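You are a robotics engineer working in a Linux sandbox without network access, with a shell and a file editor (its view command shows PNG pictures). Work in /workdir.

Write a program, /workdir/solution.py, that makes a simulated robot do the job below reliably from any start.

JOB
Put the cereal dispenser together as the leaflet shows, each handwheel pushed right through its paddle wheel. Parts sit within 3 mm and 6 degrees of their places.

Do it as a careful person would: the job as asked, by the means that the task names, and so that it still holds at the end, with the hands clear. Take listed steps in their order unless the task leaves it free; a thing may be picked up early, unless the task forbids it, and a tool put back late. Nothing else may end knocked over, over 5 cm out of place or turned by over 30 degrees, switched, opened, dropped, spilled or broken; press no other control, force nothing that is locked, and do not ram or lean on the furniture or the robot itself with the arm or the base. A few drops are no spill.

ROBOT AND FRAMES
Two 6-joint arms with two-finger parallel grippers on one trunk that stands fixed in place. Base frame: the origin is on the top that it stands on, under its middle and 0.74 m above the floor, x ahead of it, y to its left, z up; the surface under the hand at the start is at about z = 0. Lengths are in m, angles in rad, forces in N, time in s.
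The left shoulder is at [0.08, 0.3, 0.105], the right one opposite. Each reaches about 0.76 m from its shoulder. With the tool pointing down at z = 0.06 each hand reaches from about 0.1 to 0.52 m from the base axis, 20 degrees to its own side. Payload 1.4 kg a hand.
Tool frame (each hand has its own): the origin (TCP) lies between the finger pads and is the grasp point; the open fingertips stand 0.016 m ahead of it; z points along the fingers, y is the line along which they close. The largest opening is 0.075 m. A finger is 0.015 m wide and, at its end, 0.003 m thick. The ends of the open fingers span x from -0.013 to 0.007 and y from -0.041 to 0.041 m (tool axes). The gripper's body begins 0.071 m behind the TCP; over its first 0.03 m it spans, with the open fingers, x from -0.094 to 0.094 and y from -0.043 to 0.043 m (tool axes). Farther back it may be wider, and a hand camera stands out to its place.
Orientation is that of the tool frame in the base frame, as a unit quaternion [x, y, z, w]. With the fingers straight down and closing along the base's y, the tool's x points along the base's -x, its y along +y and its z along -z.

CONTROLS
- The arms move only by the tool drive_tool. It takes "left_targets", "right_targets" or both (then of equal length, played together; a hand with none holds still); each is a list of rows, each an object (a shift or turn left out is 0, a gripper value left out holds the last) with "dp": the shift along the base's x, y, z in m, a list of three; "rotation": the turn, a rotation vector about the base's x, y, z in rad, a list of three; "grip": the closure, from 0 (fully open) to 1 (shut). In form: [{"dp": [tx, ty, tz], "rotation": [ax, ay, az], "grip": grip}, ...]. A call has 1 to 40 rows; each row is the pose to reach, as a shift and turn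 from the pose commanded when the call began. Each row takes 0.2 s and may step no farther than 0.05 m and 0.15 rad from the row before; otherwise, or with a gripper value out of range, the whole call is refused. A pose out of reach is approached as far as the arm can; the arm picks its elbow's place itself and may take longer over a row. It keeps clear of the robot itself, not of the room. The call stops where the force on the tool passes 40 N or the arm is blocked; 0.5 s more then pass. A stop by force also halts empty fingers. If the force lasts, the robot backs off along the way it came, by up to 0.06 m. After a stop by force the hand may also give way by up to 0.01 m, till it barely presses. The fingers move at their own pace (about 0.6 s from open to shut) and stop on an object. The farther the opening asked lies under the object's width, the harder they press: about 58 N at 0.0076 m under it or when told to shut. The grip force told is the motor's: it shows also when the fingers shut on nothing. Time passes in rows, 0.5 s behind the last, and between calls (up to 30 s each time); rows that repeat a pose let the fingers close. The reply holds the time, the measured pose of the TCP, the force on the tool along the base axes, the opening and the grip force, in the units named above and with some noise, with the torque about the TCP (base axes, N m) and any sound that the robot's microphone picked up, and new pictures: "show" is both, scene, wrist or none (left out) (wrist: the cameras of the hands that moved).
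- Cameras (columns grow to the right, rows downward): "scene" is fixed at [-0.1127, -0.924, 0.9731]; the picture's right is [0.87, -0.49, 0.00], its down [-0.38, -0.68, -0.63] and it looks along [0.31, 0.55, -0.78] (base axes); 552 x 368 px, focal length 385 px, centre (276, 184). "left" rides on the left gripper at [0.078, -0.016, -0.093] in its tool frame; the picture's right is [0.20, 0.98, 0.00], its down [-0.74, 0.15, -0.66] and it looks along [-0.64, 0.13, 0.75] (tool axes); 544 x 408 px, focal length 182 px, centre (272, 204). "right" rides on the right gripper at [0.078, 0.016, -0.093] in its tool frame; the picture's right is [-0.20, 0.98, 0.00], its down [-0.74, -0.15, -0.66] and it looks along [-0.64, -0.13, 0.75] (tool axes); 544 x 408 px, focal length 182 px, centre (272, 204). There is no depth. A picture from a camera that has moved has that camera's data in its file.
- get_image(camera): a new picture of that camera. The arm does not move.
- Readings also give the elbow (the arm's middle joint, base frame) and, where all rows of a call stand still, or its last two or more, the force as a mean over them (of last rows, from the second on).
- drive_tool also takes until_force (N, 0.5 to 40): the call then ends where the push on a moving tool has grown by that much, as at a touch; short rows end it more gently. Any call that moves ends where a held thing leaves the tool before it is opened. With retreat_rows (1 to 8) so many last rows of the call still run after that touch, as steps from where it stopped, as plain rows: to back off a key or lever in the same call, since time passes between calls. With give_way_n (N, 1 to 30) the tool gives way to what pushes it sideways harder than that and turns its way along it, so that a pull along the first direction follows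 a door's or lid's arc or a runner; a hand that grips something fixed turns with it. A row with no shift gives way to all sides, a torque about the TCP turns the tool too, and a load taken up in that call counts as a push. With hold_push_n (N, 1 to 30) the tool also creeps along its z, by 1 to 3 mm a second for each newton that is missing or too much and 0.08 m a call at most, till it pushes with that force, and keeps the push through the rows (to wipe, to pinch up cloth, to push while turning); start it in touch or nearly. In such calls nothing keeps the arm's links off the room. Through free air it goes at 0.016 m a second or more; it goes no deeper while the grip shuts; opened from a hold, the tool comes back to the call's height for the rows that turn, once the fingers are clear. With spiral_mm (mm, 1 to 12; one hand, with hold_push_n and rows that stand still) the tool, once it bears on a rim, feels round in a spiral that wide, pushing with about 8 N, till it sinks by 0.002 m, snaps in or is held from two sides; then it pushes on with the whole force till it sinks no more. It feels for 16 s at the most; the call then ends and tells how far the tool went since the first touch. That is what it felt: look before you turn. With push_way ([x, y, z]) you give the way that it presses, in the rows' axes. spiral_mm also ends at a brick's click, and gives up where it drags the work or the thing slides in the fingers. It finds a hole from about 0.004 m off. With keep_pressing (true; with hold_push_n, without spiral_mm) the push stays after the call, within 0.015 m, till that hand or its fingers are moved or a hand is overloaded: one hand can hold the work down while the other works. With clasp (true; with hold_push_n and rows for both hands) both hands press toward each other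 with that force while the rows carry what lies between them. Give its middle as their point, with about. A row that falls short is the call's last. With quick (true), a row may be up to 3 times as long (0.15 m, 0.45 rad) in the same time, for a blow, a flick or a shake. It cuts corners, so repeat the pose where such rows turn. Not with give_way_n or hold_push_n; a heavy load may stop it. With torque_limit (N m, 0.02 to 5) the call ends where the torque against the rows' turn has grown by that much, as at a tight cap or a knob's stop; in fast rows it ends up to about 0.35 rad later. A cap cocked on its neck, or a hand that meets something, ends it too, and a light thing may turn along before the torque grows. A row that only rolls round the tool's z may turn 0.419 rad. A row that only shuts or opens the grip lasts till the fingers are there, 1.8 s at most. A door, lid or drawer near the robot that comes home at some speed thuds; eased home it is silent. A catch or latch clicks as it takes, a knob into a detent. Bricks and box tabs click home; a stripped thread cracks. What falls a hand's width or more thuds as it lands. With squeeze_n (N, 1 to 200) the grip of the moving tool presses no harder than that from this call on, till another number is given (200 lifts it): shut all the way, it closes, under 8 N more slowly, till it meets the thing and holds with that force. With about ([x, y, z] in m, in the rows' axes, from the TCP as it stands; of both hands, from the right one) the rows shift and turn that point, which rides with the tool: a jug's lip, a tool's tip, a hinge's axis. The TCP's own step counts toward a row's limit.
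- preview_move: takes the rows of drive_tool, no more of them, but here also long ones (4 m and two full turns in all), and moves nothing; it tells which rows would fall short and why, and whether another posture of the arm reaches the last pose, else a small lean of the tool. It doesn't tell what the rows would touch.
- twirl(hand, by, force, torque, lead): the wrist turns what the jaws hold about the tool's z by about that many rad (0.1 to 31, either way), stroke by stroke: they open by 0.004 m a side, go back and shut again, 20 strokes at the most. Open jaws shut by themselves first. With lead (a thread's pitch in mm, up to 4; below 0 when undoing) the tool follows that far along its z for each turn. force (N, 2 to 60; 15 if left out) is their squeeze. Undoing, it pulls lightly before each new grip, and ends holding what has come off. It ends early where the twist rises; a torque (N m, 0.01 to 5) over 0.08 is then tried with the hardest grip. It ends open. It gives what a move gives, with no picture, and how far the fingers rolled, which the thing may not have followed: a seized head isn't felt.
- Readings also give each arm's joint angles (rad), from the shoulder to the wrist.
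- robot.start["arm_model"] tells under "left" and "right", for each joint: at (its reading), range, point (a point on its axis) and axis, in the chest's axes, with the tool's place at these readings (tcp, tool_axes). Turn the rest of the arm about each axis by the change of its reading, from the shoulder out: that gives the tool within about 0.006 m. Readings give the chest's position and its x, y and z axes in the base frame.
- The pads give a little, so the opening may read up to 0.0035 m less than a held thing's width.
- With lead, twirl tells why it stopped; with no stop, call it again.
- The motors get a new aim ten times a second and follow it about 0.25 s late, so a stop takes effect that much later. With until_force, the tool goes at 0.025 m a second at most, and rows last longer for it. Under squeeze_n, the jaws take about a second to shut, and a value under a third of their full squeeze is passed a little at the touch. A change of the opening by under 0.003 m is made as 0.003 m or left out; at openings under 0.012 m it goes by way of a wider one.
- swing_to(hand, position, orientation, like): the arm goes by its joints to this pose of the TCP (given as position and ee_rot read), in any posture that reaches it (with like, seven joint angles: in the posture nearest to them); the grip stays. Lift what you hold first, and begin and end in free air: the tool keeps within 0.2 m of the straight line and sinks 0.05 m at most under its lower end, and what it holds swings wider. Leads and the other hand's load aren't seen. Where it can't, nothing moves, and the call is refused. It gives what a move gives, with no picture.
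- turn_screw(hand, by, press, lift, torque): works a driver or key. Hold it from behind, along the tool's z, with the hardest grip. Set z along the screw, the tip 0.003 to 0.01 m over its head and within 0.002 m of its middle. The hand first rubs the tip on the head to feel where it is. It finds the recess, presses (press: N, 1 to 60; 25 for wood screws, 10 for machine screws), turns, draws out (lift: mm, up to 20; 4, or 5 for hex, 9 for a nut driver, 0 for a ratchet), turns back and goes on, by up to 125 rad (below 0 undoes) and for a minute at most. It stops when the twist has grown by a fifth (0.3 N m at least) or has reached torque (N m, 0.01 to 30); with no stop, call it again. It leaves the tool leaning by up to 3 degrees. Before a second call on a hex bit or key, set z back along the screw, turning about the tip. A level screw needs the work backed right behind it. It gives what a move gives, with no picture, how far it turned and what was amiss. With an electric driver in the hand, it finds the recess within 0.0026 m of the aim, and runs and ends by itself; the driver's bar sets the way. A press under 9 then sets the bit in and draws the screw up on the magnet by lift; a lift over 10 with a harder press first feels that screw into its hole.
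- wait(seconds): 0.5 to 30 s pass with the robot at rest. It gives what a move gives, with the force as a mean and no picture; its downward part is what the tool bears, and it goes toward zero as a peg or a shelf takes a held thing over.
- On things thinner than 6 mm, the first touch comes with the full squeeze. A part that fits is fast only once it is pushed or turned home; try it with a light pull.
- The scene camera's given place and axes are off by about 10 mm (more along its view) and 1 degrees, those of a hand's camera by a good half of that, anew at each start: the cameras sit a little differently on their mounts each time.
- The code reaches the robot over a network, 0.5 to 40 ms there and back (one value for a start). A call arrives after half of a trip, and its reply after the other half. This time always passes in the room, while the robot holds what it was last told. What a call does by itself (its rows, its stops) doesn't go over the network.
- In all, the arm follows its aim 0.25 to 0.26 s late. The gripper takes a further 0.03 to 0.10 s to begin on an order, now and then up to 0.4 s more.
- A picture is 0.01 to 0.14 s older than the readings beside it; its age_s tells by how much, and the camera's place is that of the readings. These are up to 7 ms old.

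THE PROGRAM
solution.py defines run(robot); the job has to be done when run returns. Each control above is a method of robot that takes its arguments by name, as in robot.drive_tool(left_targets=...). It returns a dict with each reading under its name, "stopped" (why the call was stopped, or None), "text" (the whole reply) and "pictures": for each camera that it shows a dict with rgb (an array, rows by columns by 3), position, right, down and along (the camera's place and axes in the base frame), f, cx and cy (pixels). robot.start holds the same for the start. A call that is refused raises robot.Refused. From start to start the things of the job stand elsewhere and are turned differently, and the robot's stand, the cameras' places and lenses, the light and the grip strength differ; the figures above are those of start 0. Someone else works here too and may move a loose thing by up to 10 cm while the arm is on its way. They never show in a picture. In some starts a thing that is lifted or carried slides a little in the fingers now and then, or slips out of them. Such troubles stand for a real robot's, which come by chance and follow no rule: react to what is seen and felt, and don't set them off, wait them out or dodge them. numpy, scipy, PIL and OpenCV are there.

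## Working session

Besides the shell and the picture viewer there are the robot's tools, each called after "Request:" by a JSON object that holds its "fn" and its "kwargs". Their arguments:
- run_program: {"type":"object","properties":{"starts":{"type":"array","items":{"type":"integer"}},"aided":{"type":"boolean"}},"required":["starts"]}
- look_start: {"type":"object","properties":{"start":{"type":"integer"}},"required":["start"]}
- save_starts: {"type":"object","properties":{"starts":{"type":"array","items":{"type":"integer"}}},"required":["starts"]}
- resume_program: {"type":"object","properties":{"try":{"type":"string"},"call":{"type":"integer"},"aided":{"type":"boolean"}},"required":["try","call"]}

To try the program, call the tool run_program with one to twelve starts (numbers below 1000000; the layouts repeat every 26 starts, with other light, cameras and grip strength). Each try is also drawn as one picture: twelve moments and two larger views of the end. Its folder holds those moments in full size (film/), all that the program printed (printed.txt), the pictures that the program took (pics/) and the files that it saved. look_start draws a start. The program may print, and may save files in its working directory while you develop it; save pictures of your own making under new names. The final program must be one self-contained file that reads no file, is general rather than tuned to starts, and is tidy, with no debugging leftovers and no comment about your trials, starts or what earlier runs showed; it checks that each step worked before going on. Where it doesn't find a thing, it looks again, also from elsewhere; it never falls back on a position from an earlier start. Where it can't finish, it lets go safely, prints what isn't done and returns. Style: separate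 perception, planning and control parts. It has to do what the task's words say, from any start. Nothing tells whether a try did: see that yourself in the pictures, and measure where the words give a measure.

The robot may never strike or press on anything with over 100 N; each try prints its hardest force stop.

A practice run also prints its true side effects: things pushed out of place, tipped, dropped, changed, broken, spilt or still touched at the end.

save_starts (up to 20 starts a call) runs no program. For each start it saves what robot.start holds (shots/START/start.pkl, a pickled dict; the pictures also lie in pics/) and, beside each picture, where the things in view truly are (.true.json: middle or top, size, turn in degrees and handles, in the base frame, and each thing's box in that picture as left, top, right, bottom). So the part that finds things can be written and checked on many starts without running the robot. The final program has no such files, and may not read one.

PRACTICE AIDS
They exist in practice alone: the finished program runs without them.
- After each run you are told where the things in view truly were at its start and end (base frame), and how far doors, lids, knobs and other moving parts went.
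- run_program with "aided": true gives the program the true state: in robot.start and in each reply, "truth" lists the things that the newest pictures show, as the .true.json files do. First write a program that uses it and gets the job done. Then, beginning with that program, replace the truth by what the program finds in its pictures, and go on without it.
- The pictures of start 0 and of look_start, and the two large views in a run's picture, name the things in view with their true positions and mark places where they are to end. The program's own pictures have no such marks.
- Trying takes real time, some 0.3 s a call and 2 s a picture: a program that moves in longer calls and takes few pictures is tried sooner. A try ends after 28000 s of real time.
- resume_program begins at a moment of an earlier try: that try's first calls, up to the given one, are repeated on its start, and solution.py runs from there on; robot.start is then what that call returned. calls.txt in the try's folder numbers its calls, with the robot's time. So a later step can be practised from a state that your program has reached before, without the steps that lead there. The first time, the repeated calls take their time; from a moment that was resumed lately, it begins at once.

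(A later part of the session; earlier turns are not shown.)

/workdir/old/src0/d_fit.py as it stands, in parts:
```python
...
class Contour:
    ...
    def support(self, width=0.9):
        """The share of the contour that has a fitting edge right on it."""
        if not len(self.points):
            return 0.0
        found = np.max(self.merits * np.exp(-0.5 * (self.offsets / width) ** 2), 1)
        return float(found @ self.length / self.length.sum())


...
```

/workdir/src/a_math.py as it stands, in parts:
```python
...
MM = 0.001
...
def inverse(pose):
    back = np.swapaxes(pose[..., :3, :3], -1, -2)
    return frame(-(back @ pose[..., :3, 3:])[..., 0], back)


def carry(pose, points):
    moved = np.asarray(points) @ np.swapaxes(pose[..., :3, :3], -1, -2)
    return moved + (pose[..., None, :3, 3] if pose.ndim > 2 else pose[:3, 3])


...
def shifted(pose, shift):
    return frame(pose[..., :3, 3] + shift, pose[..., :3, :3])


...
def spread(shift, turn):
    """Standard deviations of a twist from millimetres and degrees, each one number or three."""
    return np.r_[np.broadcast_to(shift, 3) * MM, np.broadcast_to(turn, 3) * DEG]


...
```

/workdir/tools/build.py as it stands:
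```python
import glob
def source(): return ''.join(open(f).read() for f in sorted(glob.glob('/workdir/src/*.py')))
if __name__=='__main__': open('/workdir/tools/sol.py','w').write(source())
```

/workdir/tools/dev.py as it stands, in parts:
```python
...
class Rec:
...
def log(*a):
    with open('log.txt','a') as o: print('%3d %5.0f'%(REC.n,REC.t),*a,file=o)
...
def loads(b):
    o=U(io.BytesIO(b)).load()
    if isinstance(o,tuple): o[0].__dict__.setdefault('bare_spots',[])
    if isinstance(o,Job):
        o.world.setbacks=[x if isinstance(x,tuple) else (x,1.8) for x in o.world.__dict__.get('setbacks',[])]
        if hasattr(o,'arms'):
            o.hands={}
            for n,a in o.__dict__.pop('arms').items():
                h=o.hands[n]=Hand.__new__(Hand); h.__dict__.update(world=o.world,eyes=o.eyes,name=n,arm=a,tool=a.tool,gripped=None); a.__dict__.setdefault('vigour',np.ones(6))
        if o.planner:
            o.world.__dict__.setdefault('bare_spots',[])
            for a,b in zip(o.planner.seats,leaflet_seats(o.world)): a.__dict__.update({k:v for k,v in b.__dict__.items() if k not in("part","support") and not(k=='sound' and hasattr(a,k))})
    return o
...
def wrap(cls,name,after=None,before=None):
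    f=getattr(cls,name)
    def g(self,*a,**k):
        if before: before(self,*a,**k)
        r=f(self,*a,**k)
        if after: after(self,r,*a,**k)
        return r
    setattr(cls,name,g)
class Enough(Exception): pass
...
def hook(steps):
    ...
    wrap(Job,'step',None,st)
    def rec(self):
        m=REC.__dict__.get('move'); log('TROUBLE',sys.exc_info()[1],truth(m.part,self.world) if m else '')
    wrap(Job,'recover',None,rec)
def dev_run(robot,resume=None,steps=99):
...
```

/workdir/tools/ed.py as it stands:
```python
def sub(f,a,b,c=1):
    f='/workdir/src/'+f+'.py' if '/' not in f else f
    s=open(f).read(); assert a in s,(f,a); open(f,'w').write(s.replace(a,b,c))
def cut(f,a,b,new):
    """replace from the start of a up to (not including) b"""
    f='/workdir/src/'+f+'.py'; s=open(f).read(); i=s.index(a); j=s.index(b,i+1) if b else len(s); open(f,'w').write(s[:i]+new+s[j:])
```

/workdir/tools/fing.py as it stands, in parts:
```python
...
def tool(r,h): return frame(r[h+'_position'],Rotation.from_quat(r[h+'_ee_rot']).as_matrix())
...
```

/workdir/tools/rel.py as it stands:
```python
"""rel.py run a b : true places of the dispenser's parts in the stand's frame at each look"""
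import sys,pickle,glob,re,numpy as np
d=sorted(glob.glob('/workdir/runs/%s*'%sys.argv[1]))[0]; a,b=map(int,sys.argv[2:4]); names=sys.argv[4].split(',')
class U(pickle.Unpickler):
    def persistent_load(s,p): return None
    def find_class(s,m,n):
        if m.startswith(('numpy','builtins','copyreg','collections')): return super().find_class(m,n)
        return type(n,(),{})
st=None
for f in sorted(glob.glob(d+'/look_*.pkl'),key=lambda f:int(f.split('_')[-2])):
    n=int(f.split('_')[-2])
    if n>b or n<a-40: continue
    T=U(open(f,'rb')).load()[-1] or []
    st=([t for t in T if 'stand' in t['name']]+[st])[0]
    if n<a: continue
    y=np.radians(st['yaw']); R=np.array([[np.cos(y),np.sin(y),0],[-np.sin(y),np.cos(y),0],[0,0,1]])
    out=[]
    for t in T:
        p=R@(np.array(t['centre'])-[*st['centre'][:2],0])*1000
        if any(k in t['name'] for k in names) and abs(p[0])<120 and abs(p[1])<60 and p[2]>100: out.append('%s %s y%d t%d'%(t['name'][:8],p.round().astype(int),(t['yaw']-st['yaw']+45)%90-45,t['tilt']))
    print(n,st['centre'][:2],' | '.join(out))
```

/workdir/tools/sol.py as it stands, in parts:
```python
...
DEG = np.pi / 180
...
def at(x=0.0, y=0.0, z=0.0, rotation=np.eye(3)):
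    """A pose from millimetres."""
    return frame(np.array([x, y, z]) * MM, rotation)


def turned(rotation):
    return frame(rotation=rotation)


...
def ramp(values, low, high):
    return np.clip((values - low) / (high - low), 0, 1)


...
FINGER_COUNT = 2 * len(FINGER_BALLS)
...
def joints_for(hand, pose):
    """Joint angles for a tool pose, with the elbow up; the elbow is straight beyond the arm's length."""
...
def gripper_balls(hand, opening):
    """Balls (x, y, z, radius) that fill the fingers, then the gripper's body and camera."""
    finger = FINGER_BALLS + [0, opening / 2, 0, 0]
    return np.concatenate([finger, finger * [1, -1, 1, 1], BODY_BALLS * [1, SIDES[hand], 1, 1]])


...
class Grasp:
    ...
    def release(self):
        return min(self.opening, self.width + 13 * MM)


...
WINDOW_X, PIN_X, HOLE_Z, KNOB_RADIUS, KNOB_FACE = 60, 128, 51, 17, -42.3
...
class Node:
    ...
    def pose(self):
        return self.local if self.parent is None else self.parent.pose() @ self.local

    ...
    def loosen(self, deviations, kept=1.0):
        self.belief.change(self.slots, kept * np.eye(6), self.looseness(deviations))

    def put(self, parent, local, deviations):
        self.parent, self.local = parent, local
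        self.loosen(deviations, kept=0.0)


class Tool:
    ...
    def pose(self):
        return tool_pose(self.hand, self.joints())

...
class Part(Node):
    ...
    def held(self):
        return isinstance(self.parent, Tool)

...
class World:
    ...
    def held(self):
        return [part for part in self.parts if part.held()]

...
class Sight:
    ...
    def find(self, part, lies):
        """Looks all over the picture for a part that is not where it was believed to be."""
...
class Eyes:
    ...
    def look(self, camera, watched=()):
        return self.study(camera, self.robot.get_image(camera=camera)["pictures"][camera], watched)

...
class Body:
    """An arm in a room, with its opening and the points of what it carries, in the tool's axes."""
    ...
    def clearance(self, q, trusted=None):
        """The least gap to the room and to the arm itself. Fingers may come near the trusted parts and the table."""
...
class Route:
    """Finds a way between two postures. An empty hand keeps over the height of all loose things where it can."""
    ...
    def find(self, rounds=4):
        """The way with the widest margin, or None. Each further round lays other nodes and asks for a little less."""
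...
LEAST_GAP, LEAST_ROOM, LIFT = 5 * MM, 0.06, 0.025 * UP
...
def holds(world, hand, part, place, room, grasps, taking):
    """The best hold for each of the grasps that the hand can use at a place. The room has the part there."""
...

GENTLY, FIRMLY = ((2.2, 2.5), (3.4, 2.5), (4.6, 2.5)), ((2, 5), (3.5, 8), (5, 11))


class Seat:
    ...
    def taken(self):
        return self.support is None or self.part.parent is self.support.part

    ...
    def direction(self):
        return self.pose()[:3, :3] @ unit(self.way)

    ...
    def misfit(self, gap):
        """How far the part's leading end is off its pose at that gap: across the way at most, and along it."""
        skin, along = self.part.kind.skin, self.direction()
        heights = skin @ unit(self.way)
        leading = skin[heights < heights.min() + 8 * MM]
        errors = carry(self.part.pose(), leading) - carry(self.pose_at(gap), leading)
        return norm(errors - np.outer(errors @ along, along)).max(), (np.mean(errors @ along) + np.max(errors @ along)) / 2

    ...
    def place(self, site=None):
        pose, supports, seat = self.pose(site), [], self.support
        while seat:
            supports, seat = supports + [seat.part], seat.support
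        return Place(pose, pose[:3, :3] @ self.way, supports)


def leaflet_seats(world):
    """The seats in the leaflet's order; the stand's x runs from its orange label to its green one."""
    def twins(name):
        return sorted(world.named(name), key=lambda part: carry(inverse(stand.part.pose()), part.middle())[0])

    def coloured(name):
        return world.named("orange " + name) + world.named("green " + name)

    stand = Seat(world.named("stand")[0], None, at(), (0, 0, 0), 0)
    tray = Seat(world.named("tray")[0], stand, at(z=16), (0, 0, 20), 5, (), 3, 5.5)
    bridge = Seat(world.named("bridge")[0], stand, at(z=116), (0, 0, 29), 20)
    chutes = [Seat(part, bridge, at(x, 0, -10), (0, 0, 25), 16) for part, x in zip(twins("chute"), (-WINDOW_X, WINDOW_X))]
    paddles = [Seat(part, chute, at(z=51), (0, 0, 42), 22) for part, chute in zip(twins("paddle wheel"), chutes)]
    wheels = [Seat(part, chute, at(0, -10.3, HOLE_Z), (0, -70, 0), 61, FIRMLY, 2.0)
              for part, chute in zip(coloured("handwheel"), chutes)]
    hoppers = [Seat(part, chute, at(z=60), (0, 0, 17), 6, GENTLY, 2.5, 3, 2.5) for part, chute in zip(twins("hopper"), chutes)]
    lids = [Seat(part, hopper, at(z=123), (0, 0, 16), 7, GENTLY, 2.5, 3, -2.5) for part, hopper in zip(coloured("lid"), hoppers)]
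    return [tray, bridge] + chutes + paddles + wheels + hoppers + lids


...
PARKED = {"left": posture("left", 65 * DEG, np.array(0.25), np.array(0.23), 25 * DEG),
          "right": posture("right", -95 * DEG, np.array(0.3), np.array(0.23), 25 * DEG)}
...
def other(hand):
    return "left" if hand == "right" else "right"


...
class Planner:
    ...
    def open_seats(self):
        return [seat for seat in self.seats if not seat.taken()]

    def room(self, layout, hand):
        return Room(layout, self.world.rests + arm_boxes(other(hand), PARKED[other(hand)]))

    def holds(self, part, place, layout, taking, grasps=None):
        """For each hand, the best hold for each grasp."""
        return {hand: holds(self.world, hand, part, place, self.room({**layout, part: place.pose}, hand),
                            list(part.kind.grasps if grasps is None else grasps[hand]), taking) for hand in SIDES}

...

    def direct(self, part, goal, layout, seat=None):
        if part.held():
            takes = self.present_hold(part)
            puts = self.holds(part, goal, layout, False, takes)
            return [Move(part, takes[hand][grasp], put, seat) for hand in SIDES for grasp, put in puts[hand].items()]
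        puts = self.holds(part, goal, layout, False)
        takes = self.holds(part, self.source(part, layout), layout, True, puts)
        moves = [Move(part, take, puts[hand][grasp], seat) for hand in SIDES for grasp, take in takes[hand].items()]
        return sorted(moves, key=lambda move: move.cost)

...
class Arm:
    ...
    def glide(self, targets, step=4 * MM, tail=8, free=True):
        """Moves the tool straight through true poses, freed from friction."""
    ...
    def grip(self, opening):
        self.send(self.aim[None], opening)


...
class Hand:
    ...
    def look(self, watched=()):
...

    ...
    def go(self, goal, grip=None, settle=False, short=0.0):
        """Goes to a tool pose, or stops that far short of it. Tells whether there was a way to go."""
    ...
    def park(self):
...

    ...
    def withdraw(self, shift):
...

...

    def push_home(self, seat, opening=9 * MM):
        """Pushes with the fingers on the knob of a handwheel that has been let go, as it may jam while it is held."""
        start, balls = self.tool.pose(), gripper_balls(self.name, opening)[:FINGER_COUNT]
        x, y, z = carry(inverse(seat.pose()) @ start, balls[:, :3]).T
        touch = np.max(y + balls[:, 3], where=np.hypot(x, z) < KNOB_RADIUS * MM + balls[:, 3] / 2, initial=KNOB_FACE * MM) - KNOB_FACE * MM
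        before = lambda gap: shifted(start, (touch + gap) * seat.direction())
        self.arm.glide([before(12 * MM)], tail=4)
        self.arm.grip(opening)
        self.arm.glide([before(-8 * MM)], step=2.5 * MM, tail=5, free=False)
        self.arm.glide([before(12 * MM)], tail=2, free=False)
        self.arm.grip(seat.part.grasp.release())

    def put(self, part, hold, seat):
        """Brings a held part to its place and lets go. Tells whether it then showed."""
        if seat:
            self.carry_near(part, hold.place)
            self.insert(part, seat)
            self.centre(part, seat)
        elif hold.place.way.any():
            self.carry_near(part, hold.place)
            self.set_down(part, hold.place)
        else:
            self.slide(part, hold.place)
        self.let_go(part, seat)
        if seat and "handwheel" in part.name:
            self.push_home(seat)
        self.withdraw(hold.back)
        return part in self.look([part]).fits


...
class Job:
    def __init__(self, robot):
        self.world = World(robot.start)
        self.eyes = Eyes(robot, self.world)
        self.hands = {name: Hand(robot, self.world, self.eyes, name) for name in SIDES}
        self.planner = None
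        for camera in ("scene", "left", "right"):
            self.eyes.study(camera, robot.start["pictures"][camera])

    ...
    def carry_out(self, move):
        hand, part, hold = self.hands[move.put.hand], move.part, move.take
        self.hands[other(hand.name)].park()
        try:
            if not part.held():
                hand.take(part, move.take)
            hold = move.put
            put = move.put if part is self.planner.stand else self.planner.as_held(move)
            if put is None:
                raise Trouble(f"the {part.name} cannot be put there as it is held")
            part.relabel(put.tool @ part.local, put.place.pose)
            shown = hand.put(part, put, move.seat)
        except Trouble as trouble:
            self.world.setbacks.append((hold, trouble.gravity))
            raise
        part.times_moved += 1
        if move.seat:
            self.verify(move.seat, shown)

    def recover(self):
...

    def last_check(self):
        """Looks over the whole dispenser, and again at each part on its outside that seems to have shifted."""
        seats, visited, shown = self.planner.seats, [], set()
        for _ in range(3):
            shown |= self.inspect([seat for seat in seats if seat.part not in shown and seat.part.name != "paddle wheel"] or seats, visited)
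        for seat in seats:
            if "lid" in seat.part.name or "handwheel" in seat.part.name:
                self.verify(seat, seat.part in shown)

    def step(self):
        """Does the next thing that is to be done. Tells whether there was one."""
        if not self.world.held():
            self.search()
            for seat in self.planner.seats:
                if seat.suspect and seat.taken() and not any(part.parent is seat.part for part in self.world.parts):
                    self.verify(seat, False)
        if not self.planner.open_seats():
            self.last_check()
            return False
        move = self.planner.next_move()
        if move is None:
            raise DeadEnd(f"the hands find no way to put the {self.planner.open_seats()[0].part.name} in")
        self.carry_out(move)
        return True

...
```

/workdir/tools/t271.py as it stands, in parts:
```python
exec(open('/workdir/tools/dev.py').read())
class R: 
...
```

```bash
cd /workdir; grep -h -E "MOVE orange hand|^... +[0-9]+ END|TROUBLE" runs/053_start28[46]/log.txt | cut -c1-170; python3 tools/rel.py 053_start286 520 600 hopper,handw,chute,lid | cut -c1-230 | awk 'NR%2==1'; for r in runs/053*; do echo $r $(grep -h " END" $r/log.txt | grep -E "orha|grha" | cut -c14-); done
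```

```text
329   584 MOVE orange handwheel left 1.5 seat [ 51. -24. 144.  46. 105.  50.] [65. 15. 84. 45. 98. 71.] plan 0s
443   824 TROUBLE the hopper has moved T [533.1 -30.9  65. ] yaw -71 tilt 0 z [0.0, 0.13] bel [12. 11.  0.] st [0.286, -0.198]
569  1110 TROUBLE the orange handwheel does not sit right T [ 59.   -1.1 305. ] yaw 0 tilt 0 z [0.289, 0.321] bel [ 1. -1. -0.] st [0.286, -0.198]
570  1110 MOVE orange handwheel left 6.0 seat [ 82.  19.  87.  45. 118. -94.] [ 81.   5. 123. -11. 115. -93.] plan 1s
615  1218 END tr [ 1.  -0.1 -0. ] yaw 0.0 tilt 0 bel 0.26
615  1218 END br [ 1.  -0.1  0. ] yaw 0.0 tilt 0 bel 0.78
615  1218 END ch [-0.   1.1  0. ] yaw 0.0 tilt 0 bel 0.32
615  1218 END ch [ 1.1 -0.2  0. ] yaw 0.0 tilt 0 bel 0.31
615  1218 END pawh [-0.   1.1 -0. ] yaw 1.0 tilt 90 bel 0.27
615  1218 END pawh [ 0.1 -0.1 -0. ] yaw 0.0 tilt 90 bel 0.08
615  1218 END orha [-0.6  0.4 -0. ] yaw -5.0 tilt 91 bel 0.23
615  1218 END grha [ 0.5 -1.  -0. ] yaw 0.0 tilt 91 bel 0.29
615  1218 END ho [-0.   1.1  0. ] yaw 0.0 tilt 0 bel 0.25
615  1218 END ho [ 1.  -1.2  0. ] yaw 0.0 tilt 0 bel 0.27
615  1218 END orli [-0.   1.1 -0. ] yaw 0.0 tilt 0 bel 0.26
615  1218 END grli [ 0.  -1.1 -0. ] yaw 0.0 tilt 0 bel 0.31
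271   529 MOVE orange handwheel left 0.6 seat [  77.   -2.  131.   47.   99. -104.] [ 67.   6. 132. -35.  78. -96.] plan 0s
524  1076 TROUBLE the orange handwheel does not sit right T [ 60.   2. 305.] yaw 90 tilt 0 z [0.289, 0.321] bel [ 2. -1. -1.] st [0.299, -0.223]
525  1076 MOVE orange handwheel left 5.0 seat [  80.   18.   90.   35.  114. -101.] [ 77.  11. 130. -38. 107. -93.] plan 1s
578  1210 END tr [ 0.  0. -0.] yaw 0.0 tilt 0 bel 0.40
578  1210 END br [0. 1. 0.] yaw 0.0 tilt 0 bel 0.62
578  1210 END ch [0. 1. 0.] yaw 0.0 tilt 0 bel 0.09
578  1210 END ch [1. 1. 0.] yaw 1.0 tilt 0 bel 0.19
578  1210 END pawh [ 0.  2. -0.] yaw 0.0 tilt 90 bel 0.05
578  1210 END pawh [-0.  0. -0.] yaw 1.0 tilt 90 bel 0.49
578  1210 END orha [ 1.   1.2 -0. ] yaw 6.0 tilt 91 bel 0.22
578  1210 END grha [-0.  -0.8 -0. ] yaw 0.0 tilt 92 bel 0.48
578  1210 END ho [0. 1. 0.] yaw 0.0 tilt 0 bel 0.25
578  1210 END ho [1. 1. 0.] yaw 0.0 tilt 0 bel 0.45
578  1210 END orli [ 0.  2. -0.] yaw 0.0 tilt 0 bel 0.15
578  1210 END grli [-0.  2. -0.] yaw 0.0 tilt 0 bel 0.24
520 [0.299, -0.223] dispense [-59   1 139] y-1 t0 | orange h [-59 -15 157] y-6 t92 | cereal h [-60   2 231] y-1 t0 | orange h [-60   2 305] y-1 t0 | dispense [ 61   1 139] y1 t0 | green ha [ 60 -11 157] y0 t92 | cereal h [ 61   1 
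524 [0.299, -0.223] dispense [-59   1 139] y-1 t0 | orange h [-59 -15 157] y-6 t92 | cereal h [-60   2 231] y-1 t0 | orange h [-60   2 305] y-1 t0 | dispense [ 61   1 139] y1 t0 | green ha [ 60 -11 157] y0 t92 | cereal h [ 61   1 
529 [0.299, -0.223] dispense [-59   1 139] y-1 t0 | orange h [-59 -15 157] y-6 t92 | cereal h [-60   2 231] y-1 t0 | orange h [-60   2 305] y-1 t0 | dispense [ 61   1 139] y1 t0 | green ha [ 60 -11 157] y0 t92 | cereal h [ 61   1 
533 [0.299, -0.223] dispense [-59   1 139] y-1 t0 | orange h [-59 -15 157] y-6 t92 | cereal h [-60   2 231] y-1 t0 | orange h [-60   2 305] y-1 t0 | dispense [ 61   1 139] y1 t0 | green ha [ 60 -11 157] y0 t92 | cereal h [ 61   1 
540 [0.299, -0.223] dispense [-59   0 139] y0 t0 | cereal h [-59   0 231] y0 t0 | orange h [-59   1 305] y0 t0 | dispense [ 61   1 139] y1 t0 | green ha [ 60 -11 157] y0 t92 | cereal h [ 61   1 231] y0 t0 | green ho [ 61   2 305] 
546 [0.299, -0.223] dispense [-59   0 139] y0 t0 | cereal h [-59   0 231] y0 t0 | orange h [-59   1 305] y0 t0 | dispense [ 61   1 139] y1 t0 | green ha [ 60 -11 157] y0 t92 | cereal h [ 61   1 231] y0 t0 | green ho [ 61   2 305] 
552 [0.299, -0.223] dispense [-59   0 139] y-1 t0 | cereal h [-60   1 231] y0 t0 | orange h [-60   1 305] y0 t0 | dispense [ 61   1 139] y1 t0 | green ha [ 60 -11 157] y0 t92 | cereal h [ 61   1 231] y0 t0 | green ho [ 61   2 305]
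563 [0.299, -0.223] dispense [-60   1 139] y0 t0 | orange h [-59  -9 157] y6 t91 | cereal h [-60   1 231] y0 t0 | orange h [-60   2 305] y0 t0 | dispense [ 61   1 139] y1 t0 | green ha [ 60 -11 157] y0 t92 | cereal h [ 61   1 231]
567 [0.299, -0.223] dispense [-60   1 139] y0 t0 | orange h [-59  -9 157] y6 t91 | cereal h [-60   1 231] y0 t0 | orange h [-60   2 305] y0 t0 | dispense [ 61   1 139] y1 t0 | green ha [ 60 -11 157] y0 t92 | cereal h [ 61   1 231]
572 [0.299, -0.223] dispense [-60   1 139] y0 t0 | orange h [-59  -9 157] y6 t91 | cereal h [-60   1 231] y0 t0 | orange h [-60   2 305] y0 t0 | dispense [ 61   1 139] y1 t0 | green ha [ 60 -11 157] y0 t92 | cereal h [ 61   1 231]
577 [0.299, -0.223] dispense [-60   1 139] y0 t0 | orange h [-59  -9 157] y6 t91 | cereal h [-60   1 231] y0 t0 | orange h [-60   2 305] y0 t0 | dispense [ 61   1 139] y1 t0 | green ha [ 60 -11 157] y0 t92 | cereal h [ 61   1 231]
runs/053_start269 orha [-0.3 0.5 -0. ] yaw 1.0 tilt 91 bel 0.28 grha [-0.1 -1.3 -0. ] yaw 1.0 tilt 91 bel 0.24
runs/053_start270 orha [ 0.3 0.1 -0. ] yaw -5.0 tilt 91 bel 0.33 grha [ 0.4 0.3 -0. ] yaw 1.0 tilt 91 bel 0.26
runs/053_start271 orha [-295.4 -51.4 -140. ] yaw -2.0 tilt 90 bel 9.00 grha [ 308.2 -76.7 -140. ] yaw -2.0 tilt 90 bel 9.00
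runs/053_start284 orha [-0.6 0.4 -0. ] yaw -5.0 tilt 91 bel 0.23 grha [ 0.5 -1. -0. ] yaw 0.0 tilt 91 bel 0.29
runs/053_start285 orha [-0.6 0.4 -0. ] yaw 6.0 tilt 91 bel 0.28 grha [-1.4 1.1 -0. ] yaw -1.0 tilt 91 bel 0.26
runs/053_start286 orha [ 1. 1.2 -0. ] yaw 6.0 tilt 91 bel 0.22 grha [-0. -0.8 -0. ] yaw 0.0 tilt 92 bel 0.48
runs/053_start287 orha [-0.1 -0.5 -0. ] yaw -1.0 tilt 91 bel 0.28 grha [ 1.3 0.6 -0. ] yaw 2.0 tilt 91 bel 0.25
runs/053_start288 orha [ 0.2 -0.6 -0. ] yaw -2.0 tilt 91 bel 0.35 grha [-0.8 -0.1 -0. ] yaw 1.0 tilt 91 bel 0.40
```

```bash
cd /workdir; export OMP_NUM_THREADS=1 OPENBLAS_NUM_THREADS=1; cat > /tmp/e.py <<'E'
exec(open('/workdir/tools/ed.py').read())
cut('n_handle','    def push_home(','    def put(self','''    def push_home(self, seat, holding, opening=9 * MM):
        """Pushes with the fingers on a handwheel's knob, as it may jam while it is held. They lean as they would to hold it."""
        balls = gripper_balls(self.name, opening)[:FINGER_COUNT]
        x, y, z = carry(inverse(seat.pose()) @ holding, balls[:, :3]).T
        touch = np.max(y + balls[:, 3], where=np.hypot(x, z) < KNOB_RADIUS * MM + balls[:, 3] / 2, initial=KNOB_FACE * MM) - KNOB_FACE * MM
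        clear, pushed = (shifted(holding, (touch + gap) * seat.direction()) for gap in (12 * MM + max(seat.misfit(0.0)[1], 0), -8 * MM))
        self.arm.glide([clear], tail=4)
        self.arm.grip(opening)
        self.arm.glide([pushed], step=2.5 * MM, tail=5, free=False)
        self.arm.glide([clear], tail=2, free=False)
        self.arm.grip(seat.part.grasp.release())
        seat.part.put(seat.support.part, seat.local, seat.play)

    def push_again(self, seat, hold):
        """Comes back to a handwheel that is in its seat, and pushes it home."""
        holding = lambda: seat.pose() @ inverse(hold.place.pose) @ hold.tool
        self.go(shifted(holding(), hold.place.way), hold.grasp.release(), settle=True)
        seat.part.loosen(spread((0, 3, 0), 0))
        self.look([seat.part])
        self.push_home(seat, holding())
        self.withdraw(hold.place.way / 2)

''')
sub('n_handle','self.push_home(seat)','self.push_home(seat, self.tool.pose())')
sub('k_plan','''    def direct(self, part, goal''','''    def holds_in_seat(self, seat):
        """The holds on a seated part that a hand finds its way to, the best first."""
        layout = self.world.layout()
        found = self.holds(seat.part, seat.place(), layout, False)
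        for hold in sorted((hold for hand in SIDES for hold in found[hand].values()), key=lambda hold: hold.cost)[:6]:
            body = Body(self.world.tools[hold.hand], self.room(layout, hold.hand), hold.grasp.release())
            if Route(body, PARKED[hold.hand], joints_for(hold.hand, shifted(hold.tool, hold.place.way))).find(rounds=1) is not None:
                yield hold

    def direct(self, part, goal''')
sub('p_job','        self.planner = None\n','        self.planner, self.shaken = None, []\n')
sub('p_job','''        part.times_moved += 1
        if move.seat:
''','''        part.times_moved += 1
        if move.seat:
            self.shaken = [seat for seat in self.planner.seats if "handwheel" in seat.part.name and seat.taken() and move.seat.shallow]
''')
sub('p_job','''    def last_check(self):''','''    def push_handwheels(self):
        """Gives the handwheels a last push, as the work above them shakes them outward."""
        while self.shaken:
            seat = self.shaken.pop()
            for hold in islice(self.planner.holds_in_seat(seat), 1):
                self.hands[other(hold.hand)].park()
                self.hands[hold.hand].push_again(seat, hold)

    def last_check(self):''')
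sub('p_job','''            self.last_check()
''','''            self.push_handwheels()
            self.last_check()
''')
sub('/workdir/tools/dev.py',"        if o.planner:\n","        o.__dict__.setdefault('shaken',[])\n        if o.planner:\n")
E
python3 /tmp/e.py; python3 tools/build.py; grep -n "def spread" -A4 src/a_math.py; grep -E "CHECKPOINT|MOVE" runs/053_start286/log.txt | tail -8 | cut -c1-100;  grep -E "CHECKPOINT|MOVE" runs/053_start284/log.txt | tail -8 | cut -c1-100
```

```text
106:def spread(shift, turn):
107-    """Standard deviations of a twist from millimetres and degrees, each one number or three."""
108-    return np.r_[np.broadcast_to(shift, 3) * MM, np.broadcast_to(turn, 3) * DEG]
109-
110-
438   897 CHECKPOINT 
438   897 MOVE orange lid right 2.9 seat [ 55.  13. 123.  -5. 108.  16.] [ 29. -22.  86.  65.  89.  
481   986 CHECKPOINT 
481   986 MOVE green lid right 2.5 seat [-35.  18. 117.   0. 115.  23.] [ -5. -27.  87.  70.  74. -1
512  1039 CHECKPOINT 
525  1076 CHECKPOINT 
525  1076 MOVE orange handwheel left 5.0 seat [  80.   18.   90.   35.  114. -101.] [ 77.  11. 130. 
563  1168 CHECKPOINT 
480   897 CHECKPOINT 
480   897 MOVE orange lid right 2.7 seat [ 60.  36.  90.   5. 105.  13.] [ 27. -21.  85.  66.  73. -
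513   968 CHECKPOINT 
513   968 MOVE green lid right 2.4 seat [-44.  13. 123.   1.  60. -29.] [ 16. -29.  89.  69.  99.   
553  1048 CHECKPOINT 
570  1110 CHECKPOINT 
570  1110 MOVE orange handwheel left 6.0 seat [ 82.  19.  87.  45. 118. -94.] [ 81.   5. 123. -11. 1
600  1176 CHECKPOINT 
```

```bash
cd /workdir; cat > /tmp/e.py <<'E'
exec(open('/workdir/tools/ed.py').read())
sub('p_job','''        if move.seat:
            self.shaken = [seat for seat in self.planner.seats if "handwheel" in seat.part.name and seat.taken() and move.seat.shallow]
''','''        if move.seat:
            if move.seat.shallow:
                self.shaken = [seat for seat in self.planner.seats if "handwheel" in seat.part.name and seat.taken()]
''')
sub('/workdir/tools/dev.py',"    def rec(self):\n","    wrap(Hand,'push_again',lambda self,r,seat,hold:log('  PUSHED',seat.part.name),lambda self,seat,hold:log('PUSH',seat.part.name,hold.hand,'%.1f'%hold.cost,joints_for(hold.hand,hold.tool)/DEG//1))\n    def rec(self):\n")
E
python3 /tmp/e.py; python3 tools/build.py; cat > solution.py <<'E'
exec(open('/workdir/tools/dev.py').read())
def run(robot): dev_run(robot,('053_start286',481),5)
E
```

```text
(no output)
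```

Request:
{"fn": "resume_program", "kwargs": {"try": "053_start286", "call": 481, "aided": true}}

```text
start 286: the program ran to its end; ended at 1225 s after 98 calls; force stops 0; side effects: none; picture: runs/054_start286/film.png
truly, at the start (base frame, m): dispenser stand middle [0.274, -0.309, 0.065], turned -90.0 degrees; crumb tray middle [0.34, -0.752, 0.01], turned 3.0 degrees; dispenser bridge middle [0.278, 0.175, 0.006], turned -12.0 degrees; dispenser chute middle [0.095, -0.132, 0.033], turned -93.0 degrees; paddle wheel middle [0.121, -0.037, 0.019], turned -99.0 degrees; orange handwheel middle [0.217, 0.062, 0.017], turned -90.0 degrees; cereal hopper middle [0.371, -0.089, 0.065], turned -103.0 degrees; orange hopper lid middle [0.34, 0.041, 0.016], turned -88.0 degrees; dispenser chute middle [0.136, -0.48, 0.033], turned -67.0 degrees; paddle wheel middle [0.18, -0.593, 0.019], turned -53.0 degrees; green handwheel middle [0.217, -0.662, 0.017], turned -90.0 degrees; cereal hopper middle [0.436, -0.412, 0.065], turned -97.0 degrees; green hopper lid middle [0.396, -0.609, 0.016], turned -84.0 degrees; dispenser leaflet middle [0.581, 0.105, 0.133], turned -86.0 degrees; card deck middle [0.585, 0.62, 0.01], turned -83.0 degrees
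truly, at the end (base frame, m): dispenser stand middle [0.299, -0.223, 0.065], turned -90.0 degrees; crumb tray middle [0.299, -0.223, 0.026], turned -90.0 degrees; dispenser bridge middle [0.3, -0.223, 0.116], turned 90.0 degrees; dispenser chute middle [0.3, -0.163, 0.139], turned 90.0 degrees; paddle wheel middle [0.301, -0.163, 0.157], turned 90.0 degrees; orange handwheel middle [0.29, -0.163, 0.157], turned 92.0 degrees; cereal hopper middle [0.3, -0.162, 0.231], turned 180.0 degrees; orange hopper lid middle [0.3, -0.162, 0.305], turned -90.0 degrees; dispenser chute middle [0.299, -0.284, 0.139], turned -90.0 degrees; paddle wheel middle [0.299, -0.284, 0.157], turned 90.0 degrees; green handwheel middle [0.287, -0.283, 0.157], turned -91.0 degrees; cereal hopper middle [0.3, -0.284, 0.231], turned -90.0 degrees; green hopper lid middle [0.3, -0.284, 0.305], turned 0.0 degrees
The dispenser is put together.
```

```bash
cd /workdir; X="CHECKPOINT|plan 0|misfit" N=70 W=170 tools/lg 054_start286 520; python3 tools/rel.py 054_start286 520 600 handw,chute | cut -c1-230
```

```text
/workdir/runs/054_start286
520 1074 look right orha 0.73/64
524 1089 look left tr 0.54/38 br 0.48/98 ch 0.55/45 !pawh 0.00/0 ho 0.54/53 orha 0.66/29 orli 0.55/94 !ch 0.00/0 !pawh 0.00/0 ho 0.52/110 grha 0.64/20 grli 0.45/47
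524 1089 verify orha True 1.94
527 1103 look right orha 0.69/38
529 1107 look right orha 0.73/65
529 1107 TROUBLE the orange handwheel does not sit right T [ 61. 1. 305.] yaw 90 tilt 0 z [0.289, 0.321] bel [ 1. -1. -1.] st [0.299, -0.223]
530 1107 look scene 
530 1107 MOVE orange handwheel left 4.9 seat [ 80. 18. 91. 34. 114. -101.] [ 77. 11. 130. -38. 107. -93.] plan 1s
534 1125 look left orha 0.59/44
536 1129 look left orha 0.72/25
537 1133 glide err [-0.7 2.2 4. ] [-0.6 -0.3 0.2] F [-0.4, 1.9, 0.5]
538 1136 glide err [ 1.3 -0.3 1.1] [-0.2 -0.1 0. ] F [0.3, -0.8, 0.2]
539 1137 grip 0 -> 32.6
540 1142 glide err [ 2.1 -1.4 -1.4] [-0.3 0.2 -0.4] F [1.6, 1.1, -0.3]
541 1142 look left orha 0.53/106
543 1145 look scene 
544 1145 look left st 0.46/53 orha 0.46/105
546 1147 look left st 0.41/224 orha 0.63/105
548 1153 glide err [-0.3 -0.8 0.3] [ 0.2 -0.1 0.1] F [-0.8, -2.8, -0.1]
549 1153 look left orha 0.55/104
550 1156 glide err [-0.5 -0.2 0.5] [-0.3 -0.1 -0.1] F [-0.4, 0.1, -2.2]
551 1156 look left orha 0.55/99
552 1159 glide err [-0.8 -0. 0.7] [-0.2 0.1 -0.2] F [-1.0, 0.7, -0.5]
553 1159 look left orha 0.56/88
554 1167 glide err [-3.1 0.4 0.4] [-0.2 0.6 -0.7] F [-0.3, 2.1, -1.1]
555 1167 look left orha 0.40/27
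557 1169 grip 47 -> 47.4
558 1172 glide err [ 0.7 -2.1 0.3] [-0.3 -0.1 -0.1] F [0.7, -3.1, -1.2]
559 1173 grip 9 -> 8.9
560 1177 glide err [-6.8 -2. 1.7] [-0.2 0.4 -1.7] F [-2.2, -0.6, -0.2]
561 1179 glide err [1.7 1. 1.8] [-0.2 -0.1 -0.3] F [0.3, -1.4, -1.1]
562 1180 grip 47 -> 47.7
563 1184 glide err [-0.1 0.4 4.4] [-0.7 -0.2 0.1] F [0.6, -0.3, -1.9]
564 1184 look left orha 0.49/44
564 1184 verify orha True 0.21
564 1184 DONE orange handwheel [-0.4 -0.2 -0.4 0.2 -9.4 -1. ] T [-60. -9. 157.] yaw 182 tilt 91 z [0.133, 0.181] bel [ 0. -1. 0.] st [0.299, -0.223]
566 1191 look left tr 0.52/46 br 0.42/128 ch 0.58/36 ho 0.53/96 orha 0.71/30 orli 0.51/80 ch 0.46/26 ho 0.48/119 grha 0.69/29 grli 0.54/126
568 1195 look left tr 0.56/32 br 0.47/92 ch 0.56/37 !pawh 0.00/0 ho 0.42/43 orha 0.72/26 orli 0.55/95 !ch 0.00/0 !pawh 0.00/0 ho 0.54/104 grha 0.64/19 grli 0.40/47
570 1199 look left tr 0.56/18 br 0.54/49 ch 0.58/32 !pawh 0.00/0 ho 0.68/16 !orha 0.00/0 orli 0.55/89 !ch 0.00/0 !pawh 0.00/0 ho 0.46/96 !grha 0.00/0 grli 0.42/38
570 1199 verify orha True 0.16
570 1199 verify grha True 0.45
570 1199 verify orli True 0.20
573 1212 look right orli 0.51/191
573 1212 verify grli True 0.18
575 1214 look right grli 0.60/279
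575 1214 FINISHED
578 1224 look left 
579 1224 look scene 
579 1224 END tr [ 0. 0. -0.] yaw 0.0 tilt 0 bel 0.40
579 1224 END br [0. 1. 0.] yaw 0.0 tilt 0 bel 0.65
579 1224 END ch [0. 1. 0.] yaw 0.0 tilt 0 bel 0.19
579 1224 END ch [1. 0. 0.] yaw 0.0 tilt 0 bel 0.31
579 1224 END pawh [ 0. 2. -0.] yaw 0.0 tilt 90 bel 0.05
579 1224 END pawh [ 1. 0. -0.] yaw 0.0 tilt 90 bel 0.49
579 1224 END orha [ 0. 1.2 -0. ] yaw 2.0 tilt 91 bel 0.14
579 1224 END grha [-0. -1.8 -0. ] yaw -1.0 tilt 92 bel 0.45
579 1224 END ho [-1. 1. 0.] yaw 0.0 tilt 0 bel 0.28
579 1224 END ho [1. 1. 0.] yaw 0.0 tilt 0 bel 0.36
579 1224 END orli [-1. 1. -0.] yaw 0.0 tilt 0 bel 0.19
579 1224 END grli [ 1. 1. -0.] yaw 0.0 tilt 0 bel 0.19
520 [0.299, -0.223] dispense [-59   1 139] y-1 t0 | orange h [-59 -15 157] y-6 t92 | dispense [ 61   0 139] y0 t0 | green ha [ 61 -12 157] y-1 t92
524 [0.299, -0.223] dispense [-59   1 139] y-1 t0 | orange h [-59 -15 157] y-6 t92 | dispense [ 61   0 139] y0 t0 | green ha [ 61 -12 157] y-1 t92
527 [0.299, -0.223] dispense [-59   1 139] y-1 t0 | orange h [-59 -15 157] y-6 t92 | dispense [ 61   0 139] y0 t0 | green ha [ 61 -12 157] y-1 t92
529 [0.299, -0.223] dispense [-59   1 139] y-1 t0 | orange h [-59 -15 157] y-6 t92 | dispense [ 61   0 139] y0 t0 | green ha [ 61 -12 157] y-1 t92
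530 [0.299, -0.223] dispense [-59   1 139] y-1 t0 | orange h [-59 -15 157] y-6 t92 | dispense [ 61   0 139] y0 t0 | green ha [ 61 -12 157] y-1 t92
534 [0.299, -0.223] dispense [-59   1 139] y-1 t0 | orange h [-59 -15 157] y-6 t92 | dispense [ 61   0 139] y0 t0 | green ha [ 61 -12 157] y-1 t92
536 [0.299, -0.223] dispense [-59   1 139] y-1 t0 | orange h [-59 -15 157] y-6 t92 | dispense [ 61   0 139] y0 t0 | green ha [ 61 -12 157] y-1 t92
541 [0.299, -0.223] dispense [-59   1 139] y0 t0 | dispense [ 61   0 139] y0 t0 | green ha [ 61 -12 157] y-1 t92
543 [0.299, -0.223] dispense [-59   1 139] y0 t0 | dispense [ 61   0 139] y0 t0 | green ha [ 61 -12 157] y-1 t92
544 [0.299, -0.223] dispense [-59   1 139] y0 t0 | dispense [ 61   0 139] y0 t0 | green ha [ 61 -12 157] y-1 t92
546 [0.299, -0.223] dispense [-59   1 139] y0 t0 | dispense [ 61   0 139] y0 t0 | green ha [ 61 -12 157] y-1 t92
549 [0.299, -0.223] dispense [-59   1 139] y0 t0 | dispense [ 61   0 139] y0 t0 | green ha [ 61 -12 157] y-1 t92
551 [0.299, -0.223] dispense [-59   1 139] y0 t0 | dispense [ 61   0 139] y0 t0 | green ha [ 61 -12 157] y-1 t92
553 [0.299, -0.223] dispense [-59   1 139] y0 t0 | dispense [ 61   0 139] y0 t0 | green ha [ 61 -12 157] y-1 t92
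555 [0.299, -0.223] dispense [-60   1 139] y0 t0 | orange h [-60  -9 157] y-1 t89 | dispense [ 61   0 139] y0 t0 | green ha [ 60 -12 157] y-1 t92
564 [0.299, -0.223] dispense [-60   1 139] y0 t0 | orange h [-60  -9 157] y2 t91 | dispense [ 61   0 139] y0 t0 | green ha [ 60 -12 157] y-1 t92
566 [0.299, -0.223] dispense [-60   1 139] y0 t0 | orange h [-60  -9 157] y2 t91 | dispense [ 61   0 139] y0 t0 | green ha [ 60 -12 157] y-1 t92
568 [0.299, -0.223] dispense [-60   1 139] y0 t0 | orange h [-60  -9 157] y2 t91 | dispense [ 61   0 139] y0 t0 | green ha [ 60 -12 157] y-1 t92
570 [0.299, -0.223] dispense [-60   1 139] y0 t0 | orange h [-60  -9 157] y2 t91 | dispense [ 61   0 139] y0 t0 | green ha [ 60 -12 157] y-1 t92
573 [0.299, -0.223] dispense [-60   1 139] y0 t0 | orange h [-60  -9 157] y2 t91 | dispense [ 61   0 139] y0 t0 | green ha [ 60 -12 157] y-1 t92
575 [0.299, -0.223] dispense [-60   1 139] y0 t0 | orange h [-60  -9 157] y2 t91 | dispense [ 61   0 139] y0 t0 | green ha [ 60 -12 157] y-1 t92
578 [0.299, -0.223] dispense [-60   1 139] y0 t0 | orange h [-60  -9 157] y2 t91 | dispense [ 61   0 139] y0 t0 | green ha [ 60 -12 157] y-1 t92
579 [0.299, -0.223] dispense [-60   1 139] y0 t0 | orange h [-60  -9 157] y2 t91 | dispense [ 61   0 139] y0 t0 | green ha [ 60 -12 157] y-1 t92
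```

```bash
cd /workdir; X="plan 0|misfit" N=30 W=170 tools/lg 054_start286 505 521
```

```text
/workdir/runs/054_start286
505 1035 look right grli 0.42/273
506 1038 glide err [-1.3 -0.8 2.6] [ 0. -0.5 -0.3] F [-0.5, 0.9, -1.9]
507 1038 look right grli 0.42/267
508 1040 glide err [-0.1 -1.1 1.5] [-0.2 -0.5 -0.1] F [-0.7, 0.1, -2.4]
510 1042 grip 35 -> 34.8
511 1045 glide err [ 4.9 -0.9 5.6] [ 0. -1.6 -0.2] F [0.2, 1.2, -1.8]
512 1045 look right grli 0.57/346
512 1045 verify grli True 0.14
514 1049 look right grli 0.59/279
514 1049 DONE green lid [ 0.4 -0.3 -0.4 0.4 -0.1 -0.2] T [ 61. 1. 305.] yaw 90 tilt 0 z [0.289, 0.321] bel [ 1. -1. -1.] st [0.299, -0.223]
514 1049 CHECKPOINT 
517 1060 look left tr 0.51/46 br 0.41/126 ch 0.61/35 ho 0.56/85 !orha 0.27/29 orli 0.47/77 ch 0.40/16 ho 0.48/114 grha 0.63/28 grli 0.55/123
520 1074 look right orha 0.73/64
```

```bash
cd /workdir; export OMP_NUM_THREADS=1 OPENBLAS_NUM_THREADS=1; cat > tools/t1.py <<'E'
exec(open('/workdir/tools/dev.py').read())
class R: 
    start={}; Refused=Exception
REC=Rec(R())
job=loads(open('/workdir/runs/054_start286/cp_514.pkl','rb').read())
W,Pn=job.world,job.planner
print(job.shaken, [(s.part.name,s.shallow) for s in Pn.seats])
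for seat in Pn.seats[6:8]:
    f=Pn.holds(seat.part,seat.place(),W.layout(),False)
    print(seat.part.name,{h:[round(x.cost,1) for x in f[h].values()] for h in f},[ (x.hand,x.cost) for x in Pn.holds_in_seat(seat)])
E
python3 tools/t1.py
```

```text
[<sol.Seat object at 0x7f12516427a0>, <sol.Seat object at 0x7f1250a28750>] [('tray', True), ('bridge', False), ('chute', False), ('chute', False), ('paddle wheel', False), ('paddle wheel', False), ('orange handwheel', False), ('green handwheel', False), ('hopper', True), ('hopper', True), ('orange lid', True), ('green lid', True)]
orange handwheel {'right': [], 'left': []} []
green handwheel {'right': [], 'left': []} []
```

```bash
cd /workdir; export OMP_NUM_THREADS=1 OPENBLAS_NUM_THREADS=1; cat > /tmp/e.py <<'E'
exec(open('/workdir/tools/ed.py').read())
cut('n_handle','    def push_home(','    def put(self','''    def push_home(self, seat, holding):
        """Pushes with the fingers on a handwheel's knob, leaning as in that tool pose; it may jam while it is held."""
        touch = touching(self.name, seat, holding)
        clear, pushed = (shifted(touch, gap * seat.direction()) for gap in (12 * MM + max(seat.misfit(0.0)[1], 0), -8 * MM))
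        self.arm.glide([clear], tail=4)
        self.arm.grip(PUSH_OPENING)
        self.arm.glide([pushed], step=2.5 * MM, tail=5, free=False)
        self.arm.glide([clear], tail=2, free=False)
        seat.part.put(seat.support.part, seat.local, seat.play)

    def push_again(self, seat, touch):
        """Comes back to a handwheel that is in its seat, and pushes it home."""
        relative = inverse(seat.pose()) @ touch
        self.go(shifted(touch, STAND_OFF * seat.direction()), PUSH_OPENING, settle=True)
        seat.part.loosen(spread((0, 3, 0), 0))
        self.look([seat.part])
        self.push_home(seat, seat.pose() @ relative)
        self.withdraw((STAND_OFF - 12 * MM) * seat.direction())

''')
sub('n_handle','''            self.push_home(seat, self.tool.pose())
''','''            self.push_home(seat, self.tool.pose())
            self.arm.grip(part.grasp.release())
''')
cut('k_plan','    def holds_in_seat(','    def direct(self','''    def pushes(self, seat):
        """The hands and tool poses with which a seated handwheel can be pushed, the best first."""
        layout, outward, ranked = self.world.layout(), seat.direction(), []
        tools = seat.pose() @ at(0, KNOB_FACE + 5) @ turned(Rotation.random(3000, np.random.default_rng(0)).as_matrix()) @ at(z=-10)
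        tools = tools[(tools[:, :3, 2] @ outward < 0) & (tools[:, 2, 2] < -0.1)]
        for hand, tool in self.world.tools.items():
            body = Body(tool, self.room({p: pose for p, pose in layout.items() if p is not seat.part}, hand), PUSH_OPENING)
            touches = touching(hand, seat, tools)
            q = joints_for(hand, np.stack([shifted(touches, gap * outward) for gap in (0, STAND_OFF / 2, STAND_OFF)]))
            spare, gap = body.spare(q).min(0), body.clearance(q.reshape(-1, 6), seat.place().supports).reshape(3, -1).min(0)
            costs = 2 * ramp(spare, 0.25, LEAST_ROOM) ** 2 + 3 * ramp(gap, 0.025, LEAST_GAP) ** 2 + tools[:, :3, 2] @ outward + 0.05 * q[0, :, 5] ** 2
            ranked += [(costs[k], body, q[2, k], touches[k]) for k in np.flatnonzero((spare > LEAST_ROOM) & (gap > LEAST_GAP))]
        for _, body, front, touch in sorted(ranked, key=lambda entry: entry[0])[:8]:
            if Route(body, PARKED[body.hand], front).find(rounds=1) is not None:
                yield body.hand, touch

''')
sub('k_plan','''def leaflet_seats(world):''','''def touching(hand, seat, tools):
    """Shifts tool poses along a handwheel's axis till the nearly shut fingers just touch its knob."""
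    balls, face = gripper_balls(hand, PUSH_OPENING)[:FINGER_COUNT], KNOB_FACE * MM
    x, y, z = np.moveaxis(carry(inverse(seat.pose()) @ tools, balls[:, :3]), -1, 0)
    deepest = np.max(y + balls[:, 3], -1, where=np.hypot(x, z) < KNOB_RADIUS * MM + balls[:, 3] / 2, initial=face)
    return shifted(tools, (deepest - face)[..., None] * seat.direction())


def leaflet_seats(world):''')
sub('k_plan','''((2, 5), (3.5, 8), (5, 11))
''','''((2, 5), (3.5, 8), (5, 11))
PUSH_OPENING, STAND_OFF = 9 * MM, 36 * MM
''')
sub('p_job','''            for hold in islice(self.planner.holds_in_seat(seat), 1):
                self.hands[other(hold.hand)].park()
                self.hands[hold.hand].push_again(seat, hold)
''','''            for name, touch in islice(self.planner.pushes(seat), 1):
                self.hands[other(name)].park()
                self.hands[name].push_again(seat, touch)
''')
sub('/workdir/tools/dev.py',"log('PUSH',seat.part.name,hold.hand,'%.1f'%hold.cost,joints_for(hold.hand,hold.tool)/DEG//1)","log('PUSH',seat.part.name,self.name,joints_for(self.name,hold)/DEG//1)")
E
python3 /tmp/e.py; python3 tools/build.py; cat > tools/t1.py <<'E'
exec(open('/workdir/tools/dev.py').read())
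class R: 
    start={}; Refused=Exception
REC=Rec(R())
for d in sorted(glob.glob('/workdir/runs/05[23]*')):
    cps=sorted(glob.glob(d+'/cp_*.pkl'),key=lambda f:int(f.split('_')[-1][:-4]))
    if not cps: continue
    job=loads(open(cps[-1],'rb').read())
    W,Pn=job.world,job.planner
    if Pn.open_seats(): continue
    for seat in Pn.seats[6:8]:
        t=time.time(); r=next(Pn.pushes(seat),None)
        if r is None: print(d[-12:],'NONE'); continue
        h,T=r; q=joints_for(h,T); b=Body(W.tools[h],Pn.room({p:x for p,x in W.layout().items() if p is not seat.part},h),PUSH_OPENING)
        print(d[-12:],Pn.stand.pose()[:2,3].round(3),h,(q/DEG).round(),'z',(inverse(seat.pose())@T)[:3,2].round(2),'gap %.0f spare %.2f'%(b.clearance(q[None],seat.place().supports)[0]/MM,b.spare(q)),'%.1fs'%(time.time()-t))
E
python3 tools/t1.py
```

```text
053_start269 [ 0.34 -0.34] right [-33. -40. 134.  57.  58.  54.] z [-0.11  0.66 -0.74] gap 22 spare 0.32 0.2s
053_start269 [ 0.34 -0.34] right [-53. -47. 147.  26.  59.  47.] z [ 0.39  0.78 -0.49] gap 26 spare 0.33 0.2s
053_start270 [ 0.29 -0.31] left [ 79.  25. 119. -48.  98. -96.] z [ 0.93  0.35 -0.11] gap 27 spare 0.34 0.2s
053_start270 [ 0.29 -0.31] right [-67. -53. 137.  68.  58.  61.] z [ 0.13  0.66 -0.74] gap 23 spare 0.16 0.2s
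053_start284 [ 0.29 -0.2 ] right [ 75. -37. 133.  50. 122. -39.] z [-0.28  0.66 -0.7 ] gap 24 spare 0.30 0.3s
053_start284 [ 0.29 -0.2 ] right [ 47. -45. 130.  68. 112. -52.] z [-0.01  0.56 -0.83] gap 17 spare 0.23 0.3s
053_start285 [ 0.3 -0.3] left [ 80.  27. 117. -47. 104. -96.] z [ 0.93  0.35 -0.11] gap 26 spare 0.44 0.2s
053_start285 [ 0.3 -0.3] right [-59. -32. 129.  66.  51.  32.] z [-0.11  0.66 -0.74] gap 22 spare 0.25 0.2s
053_start286 [ 0.3  -0.22] left [ 82.  11. 117. -21. 129. -14.] z [ 0.65  0.72 -0.23] gap 24 spare 0.28 0.2s
053_start286 [ 0.3  -0.22] right [ 45. -45. 133.  69. 117. -63.] z [ 0.08  0.58 -0.81] gap 20 spare 0.23 0.3s
053_start287 [ 0.28 -0.12] right [ 73. -47. 146.  22. 106. -49.] z [-0.6   0.62 -0.5 ] gap 24 spare 0.35 0.4s
053_start287 [ 0.28 -0.12] right [ 67. -45. 136.  59. 118. -64.] z [-0.11  0.65 -0.76] gap 23 spare 0.25 0.3s
053_start288 [ 0.28 -0.13] right [ 75. -46. 145.  24. 110. -46.] z [-0.6   0.62 -0.5 ] gap 24 spare 0.36 0.3s
053_start288 [ 0.28 -0.13] right [ 71. -44. 135.  62. 121. -57.] z [-0.11  0.65 -0.76] gap 22 spare 0.26 0.3s
```

```bash
cd /workdir; cat > solution.py <<'E'
exec(open('/workdir/tools/dev.py').read())
def run(robot): dev_run(robot,('054_start286',514),5)
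E
```

```text
(no output)
```

Request:
{"fn": "resume_program", "kwargs": {"try": "054_start286", "call": 514, "aided": true}}

```text
start 286: the program ran to its end; ended at 1141 s after 33 calls; force stops 0; side effects: none; picture: runs/055_start286/film.png
truly, at the start (base frame, m): dispenser stand middle [0.274, -0.309, 0.065], turned -90.0 degrees; crumb tray middle [0.34, -0.752, 0.01], turned 3.0 degrees; dispenser bridge middle [0.278, 0.175, 0.006], turned -12.0 degrees; dispenser chute middle [0.095, -0.132, 0.033], turned -93.0 degrees; paddle wheel middle [0.121, -0.037, 0.019], turned -99.0 degrees; orange handwheel middle [0.217, 0.062, 0.017], turned -90.0 degrees; cereal hopper middle [0.371, -0.089, 0.065], turned -103.0 degrees; orange hopper lid middle [0.34, 0.041, 0.016], turned -88.0 degrees; dispenser chute middle [0.136, -0.48, 0.033], turned -67.0 degrees; paddle wheel middle [0.18, -0.593, 0.019], turned -53.0 degrees; green handwheel middle [0.217, -0.662, 0.017], turned -90.0 degrees; cereal hopper middle [0.436, -0.412, 0.065], turned -97.0 degrees; green hopper lid middle [0.396, -0.609, 0.016], turned -84.0 degrees; dispenser leaflet middle [0.581, 0.105, 0.133], turned -86.0 degrees; card deck middle [0.585, 0.62, 0.01], turned -83.0 degrees
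truly, at the end (base frame, m): dispenser stand middle [0.299, -0.223, 0.065], turned -90.0 degrees; crumb tray middle [0.299, -0.223, 0.026], turned -90.0 degrees; dispenser bridge middle [0.3, -0.223, 0.116], turned 90.0 degrees; dispenser chute middle [0.3, -0.164, 0.139], turned 90.0 degrees; paddle wheel middle [0.301, -0.165, 0.157], turned 90.0 degrees; orange handwheel middle [0.29, -0.165, 0.157], turned -95.0 degrees; cereal hopper middle [0.301, -0.164, 0.231], turned 180.0 degrees; orange hopper lid middle [0.301, -0.164, 0.305], turned -90.0 degrees; dispenser chute middle [0.3, -0.284, 0.139], turned -90.0 degrees; paddle wheel middle [0.3, -0.284, 0.157], turned 90.0 degrees; green handwheel middle [0.29, -0.284, 0.157], turned -89.0 degrees; cereal hopper middle [0.301, -0.284, 0.231], turned -90.0 degrees; green hopper lid middle [0.301, -0.284, 0.305], turned 0.0 degrees
The dispenser is put together.
```

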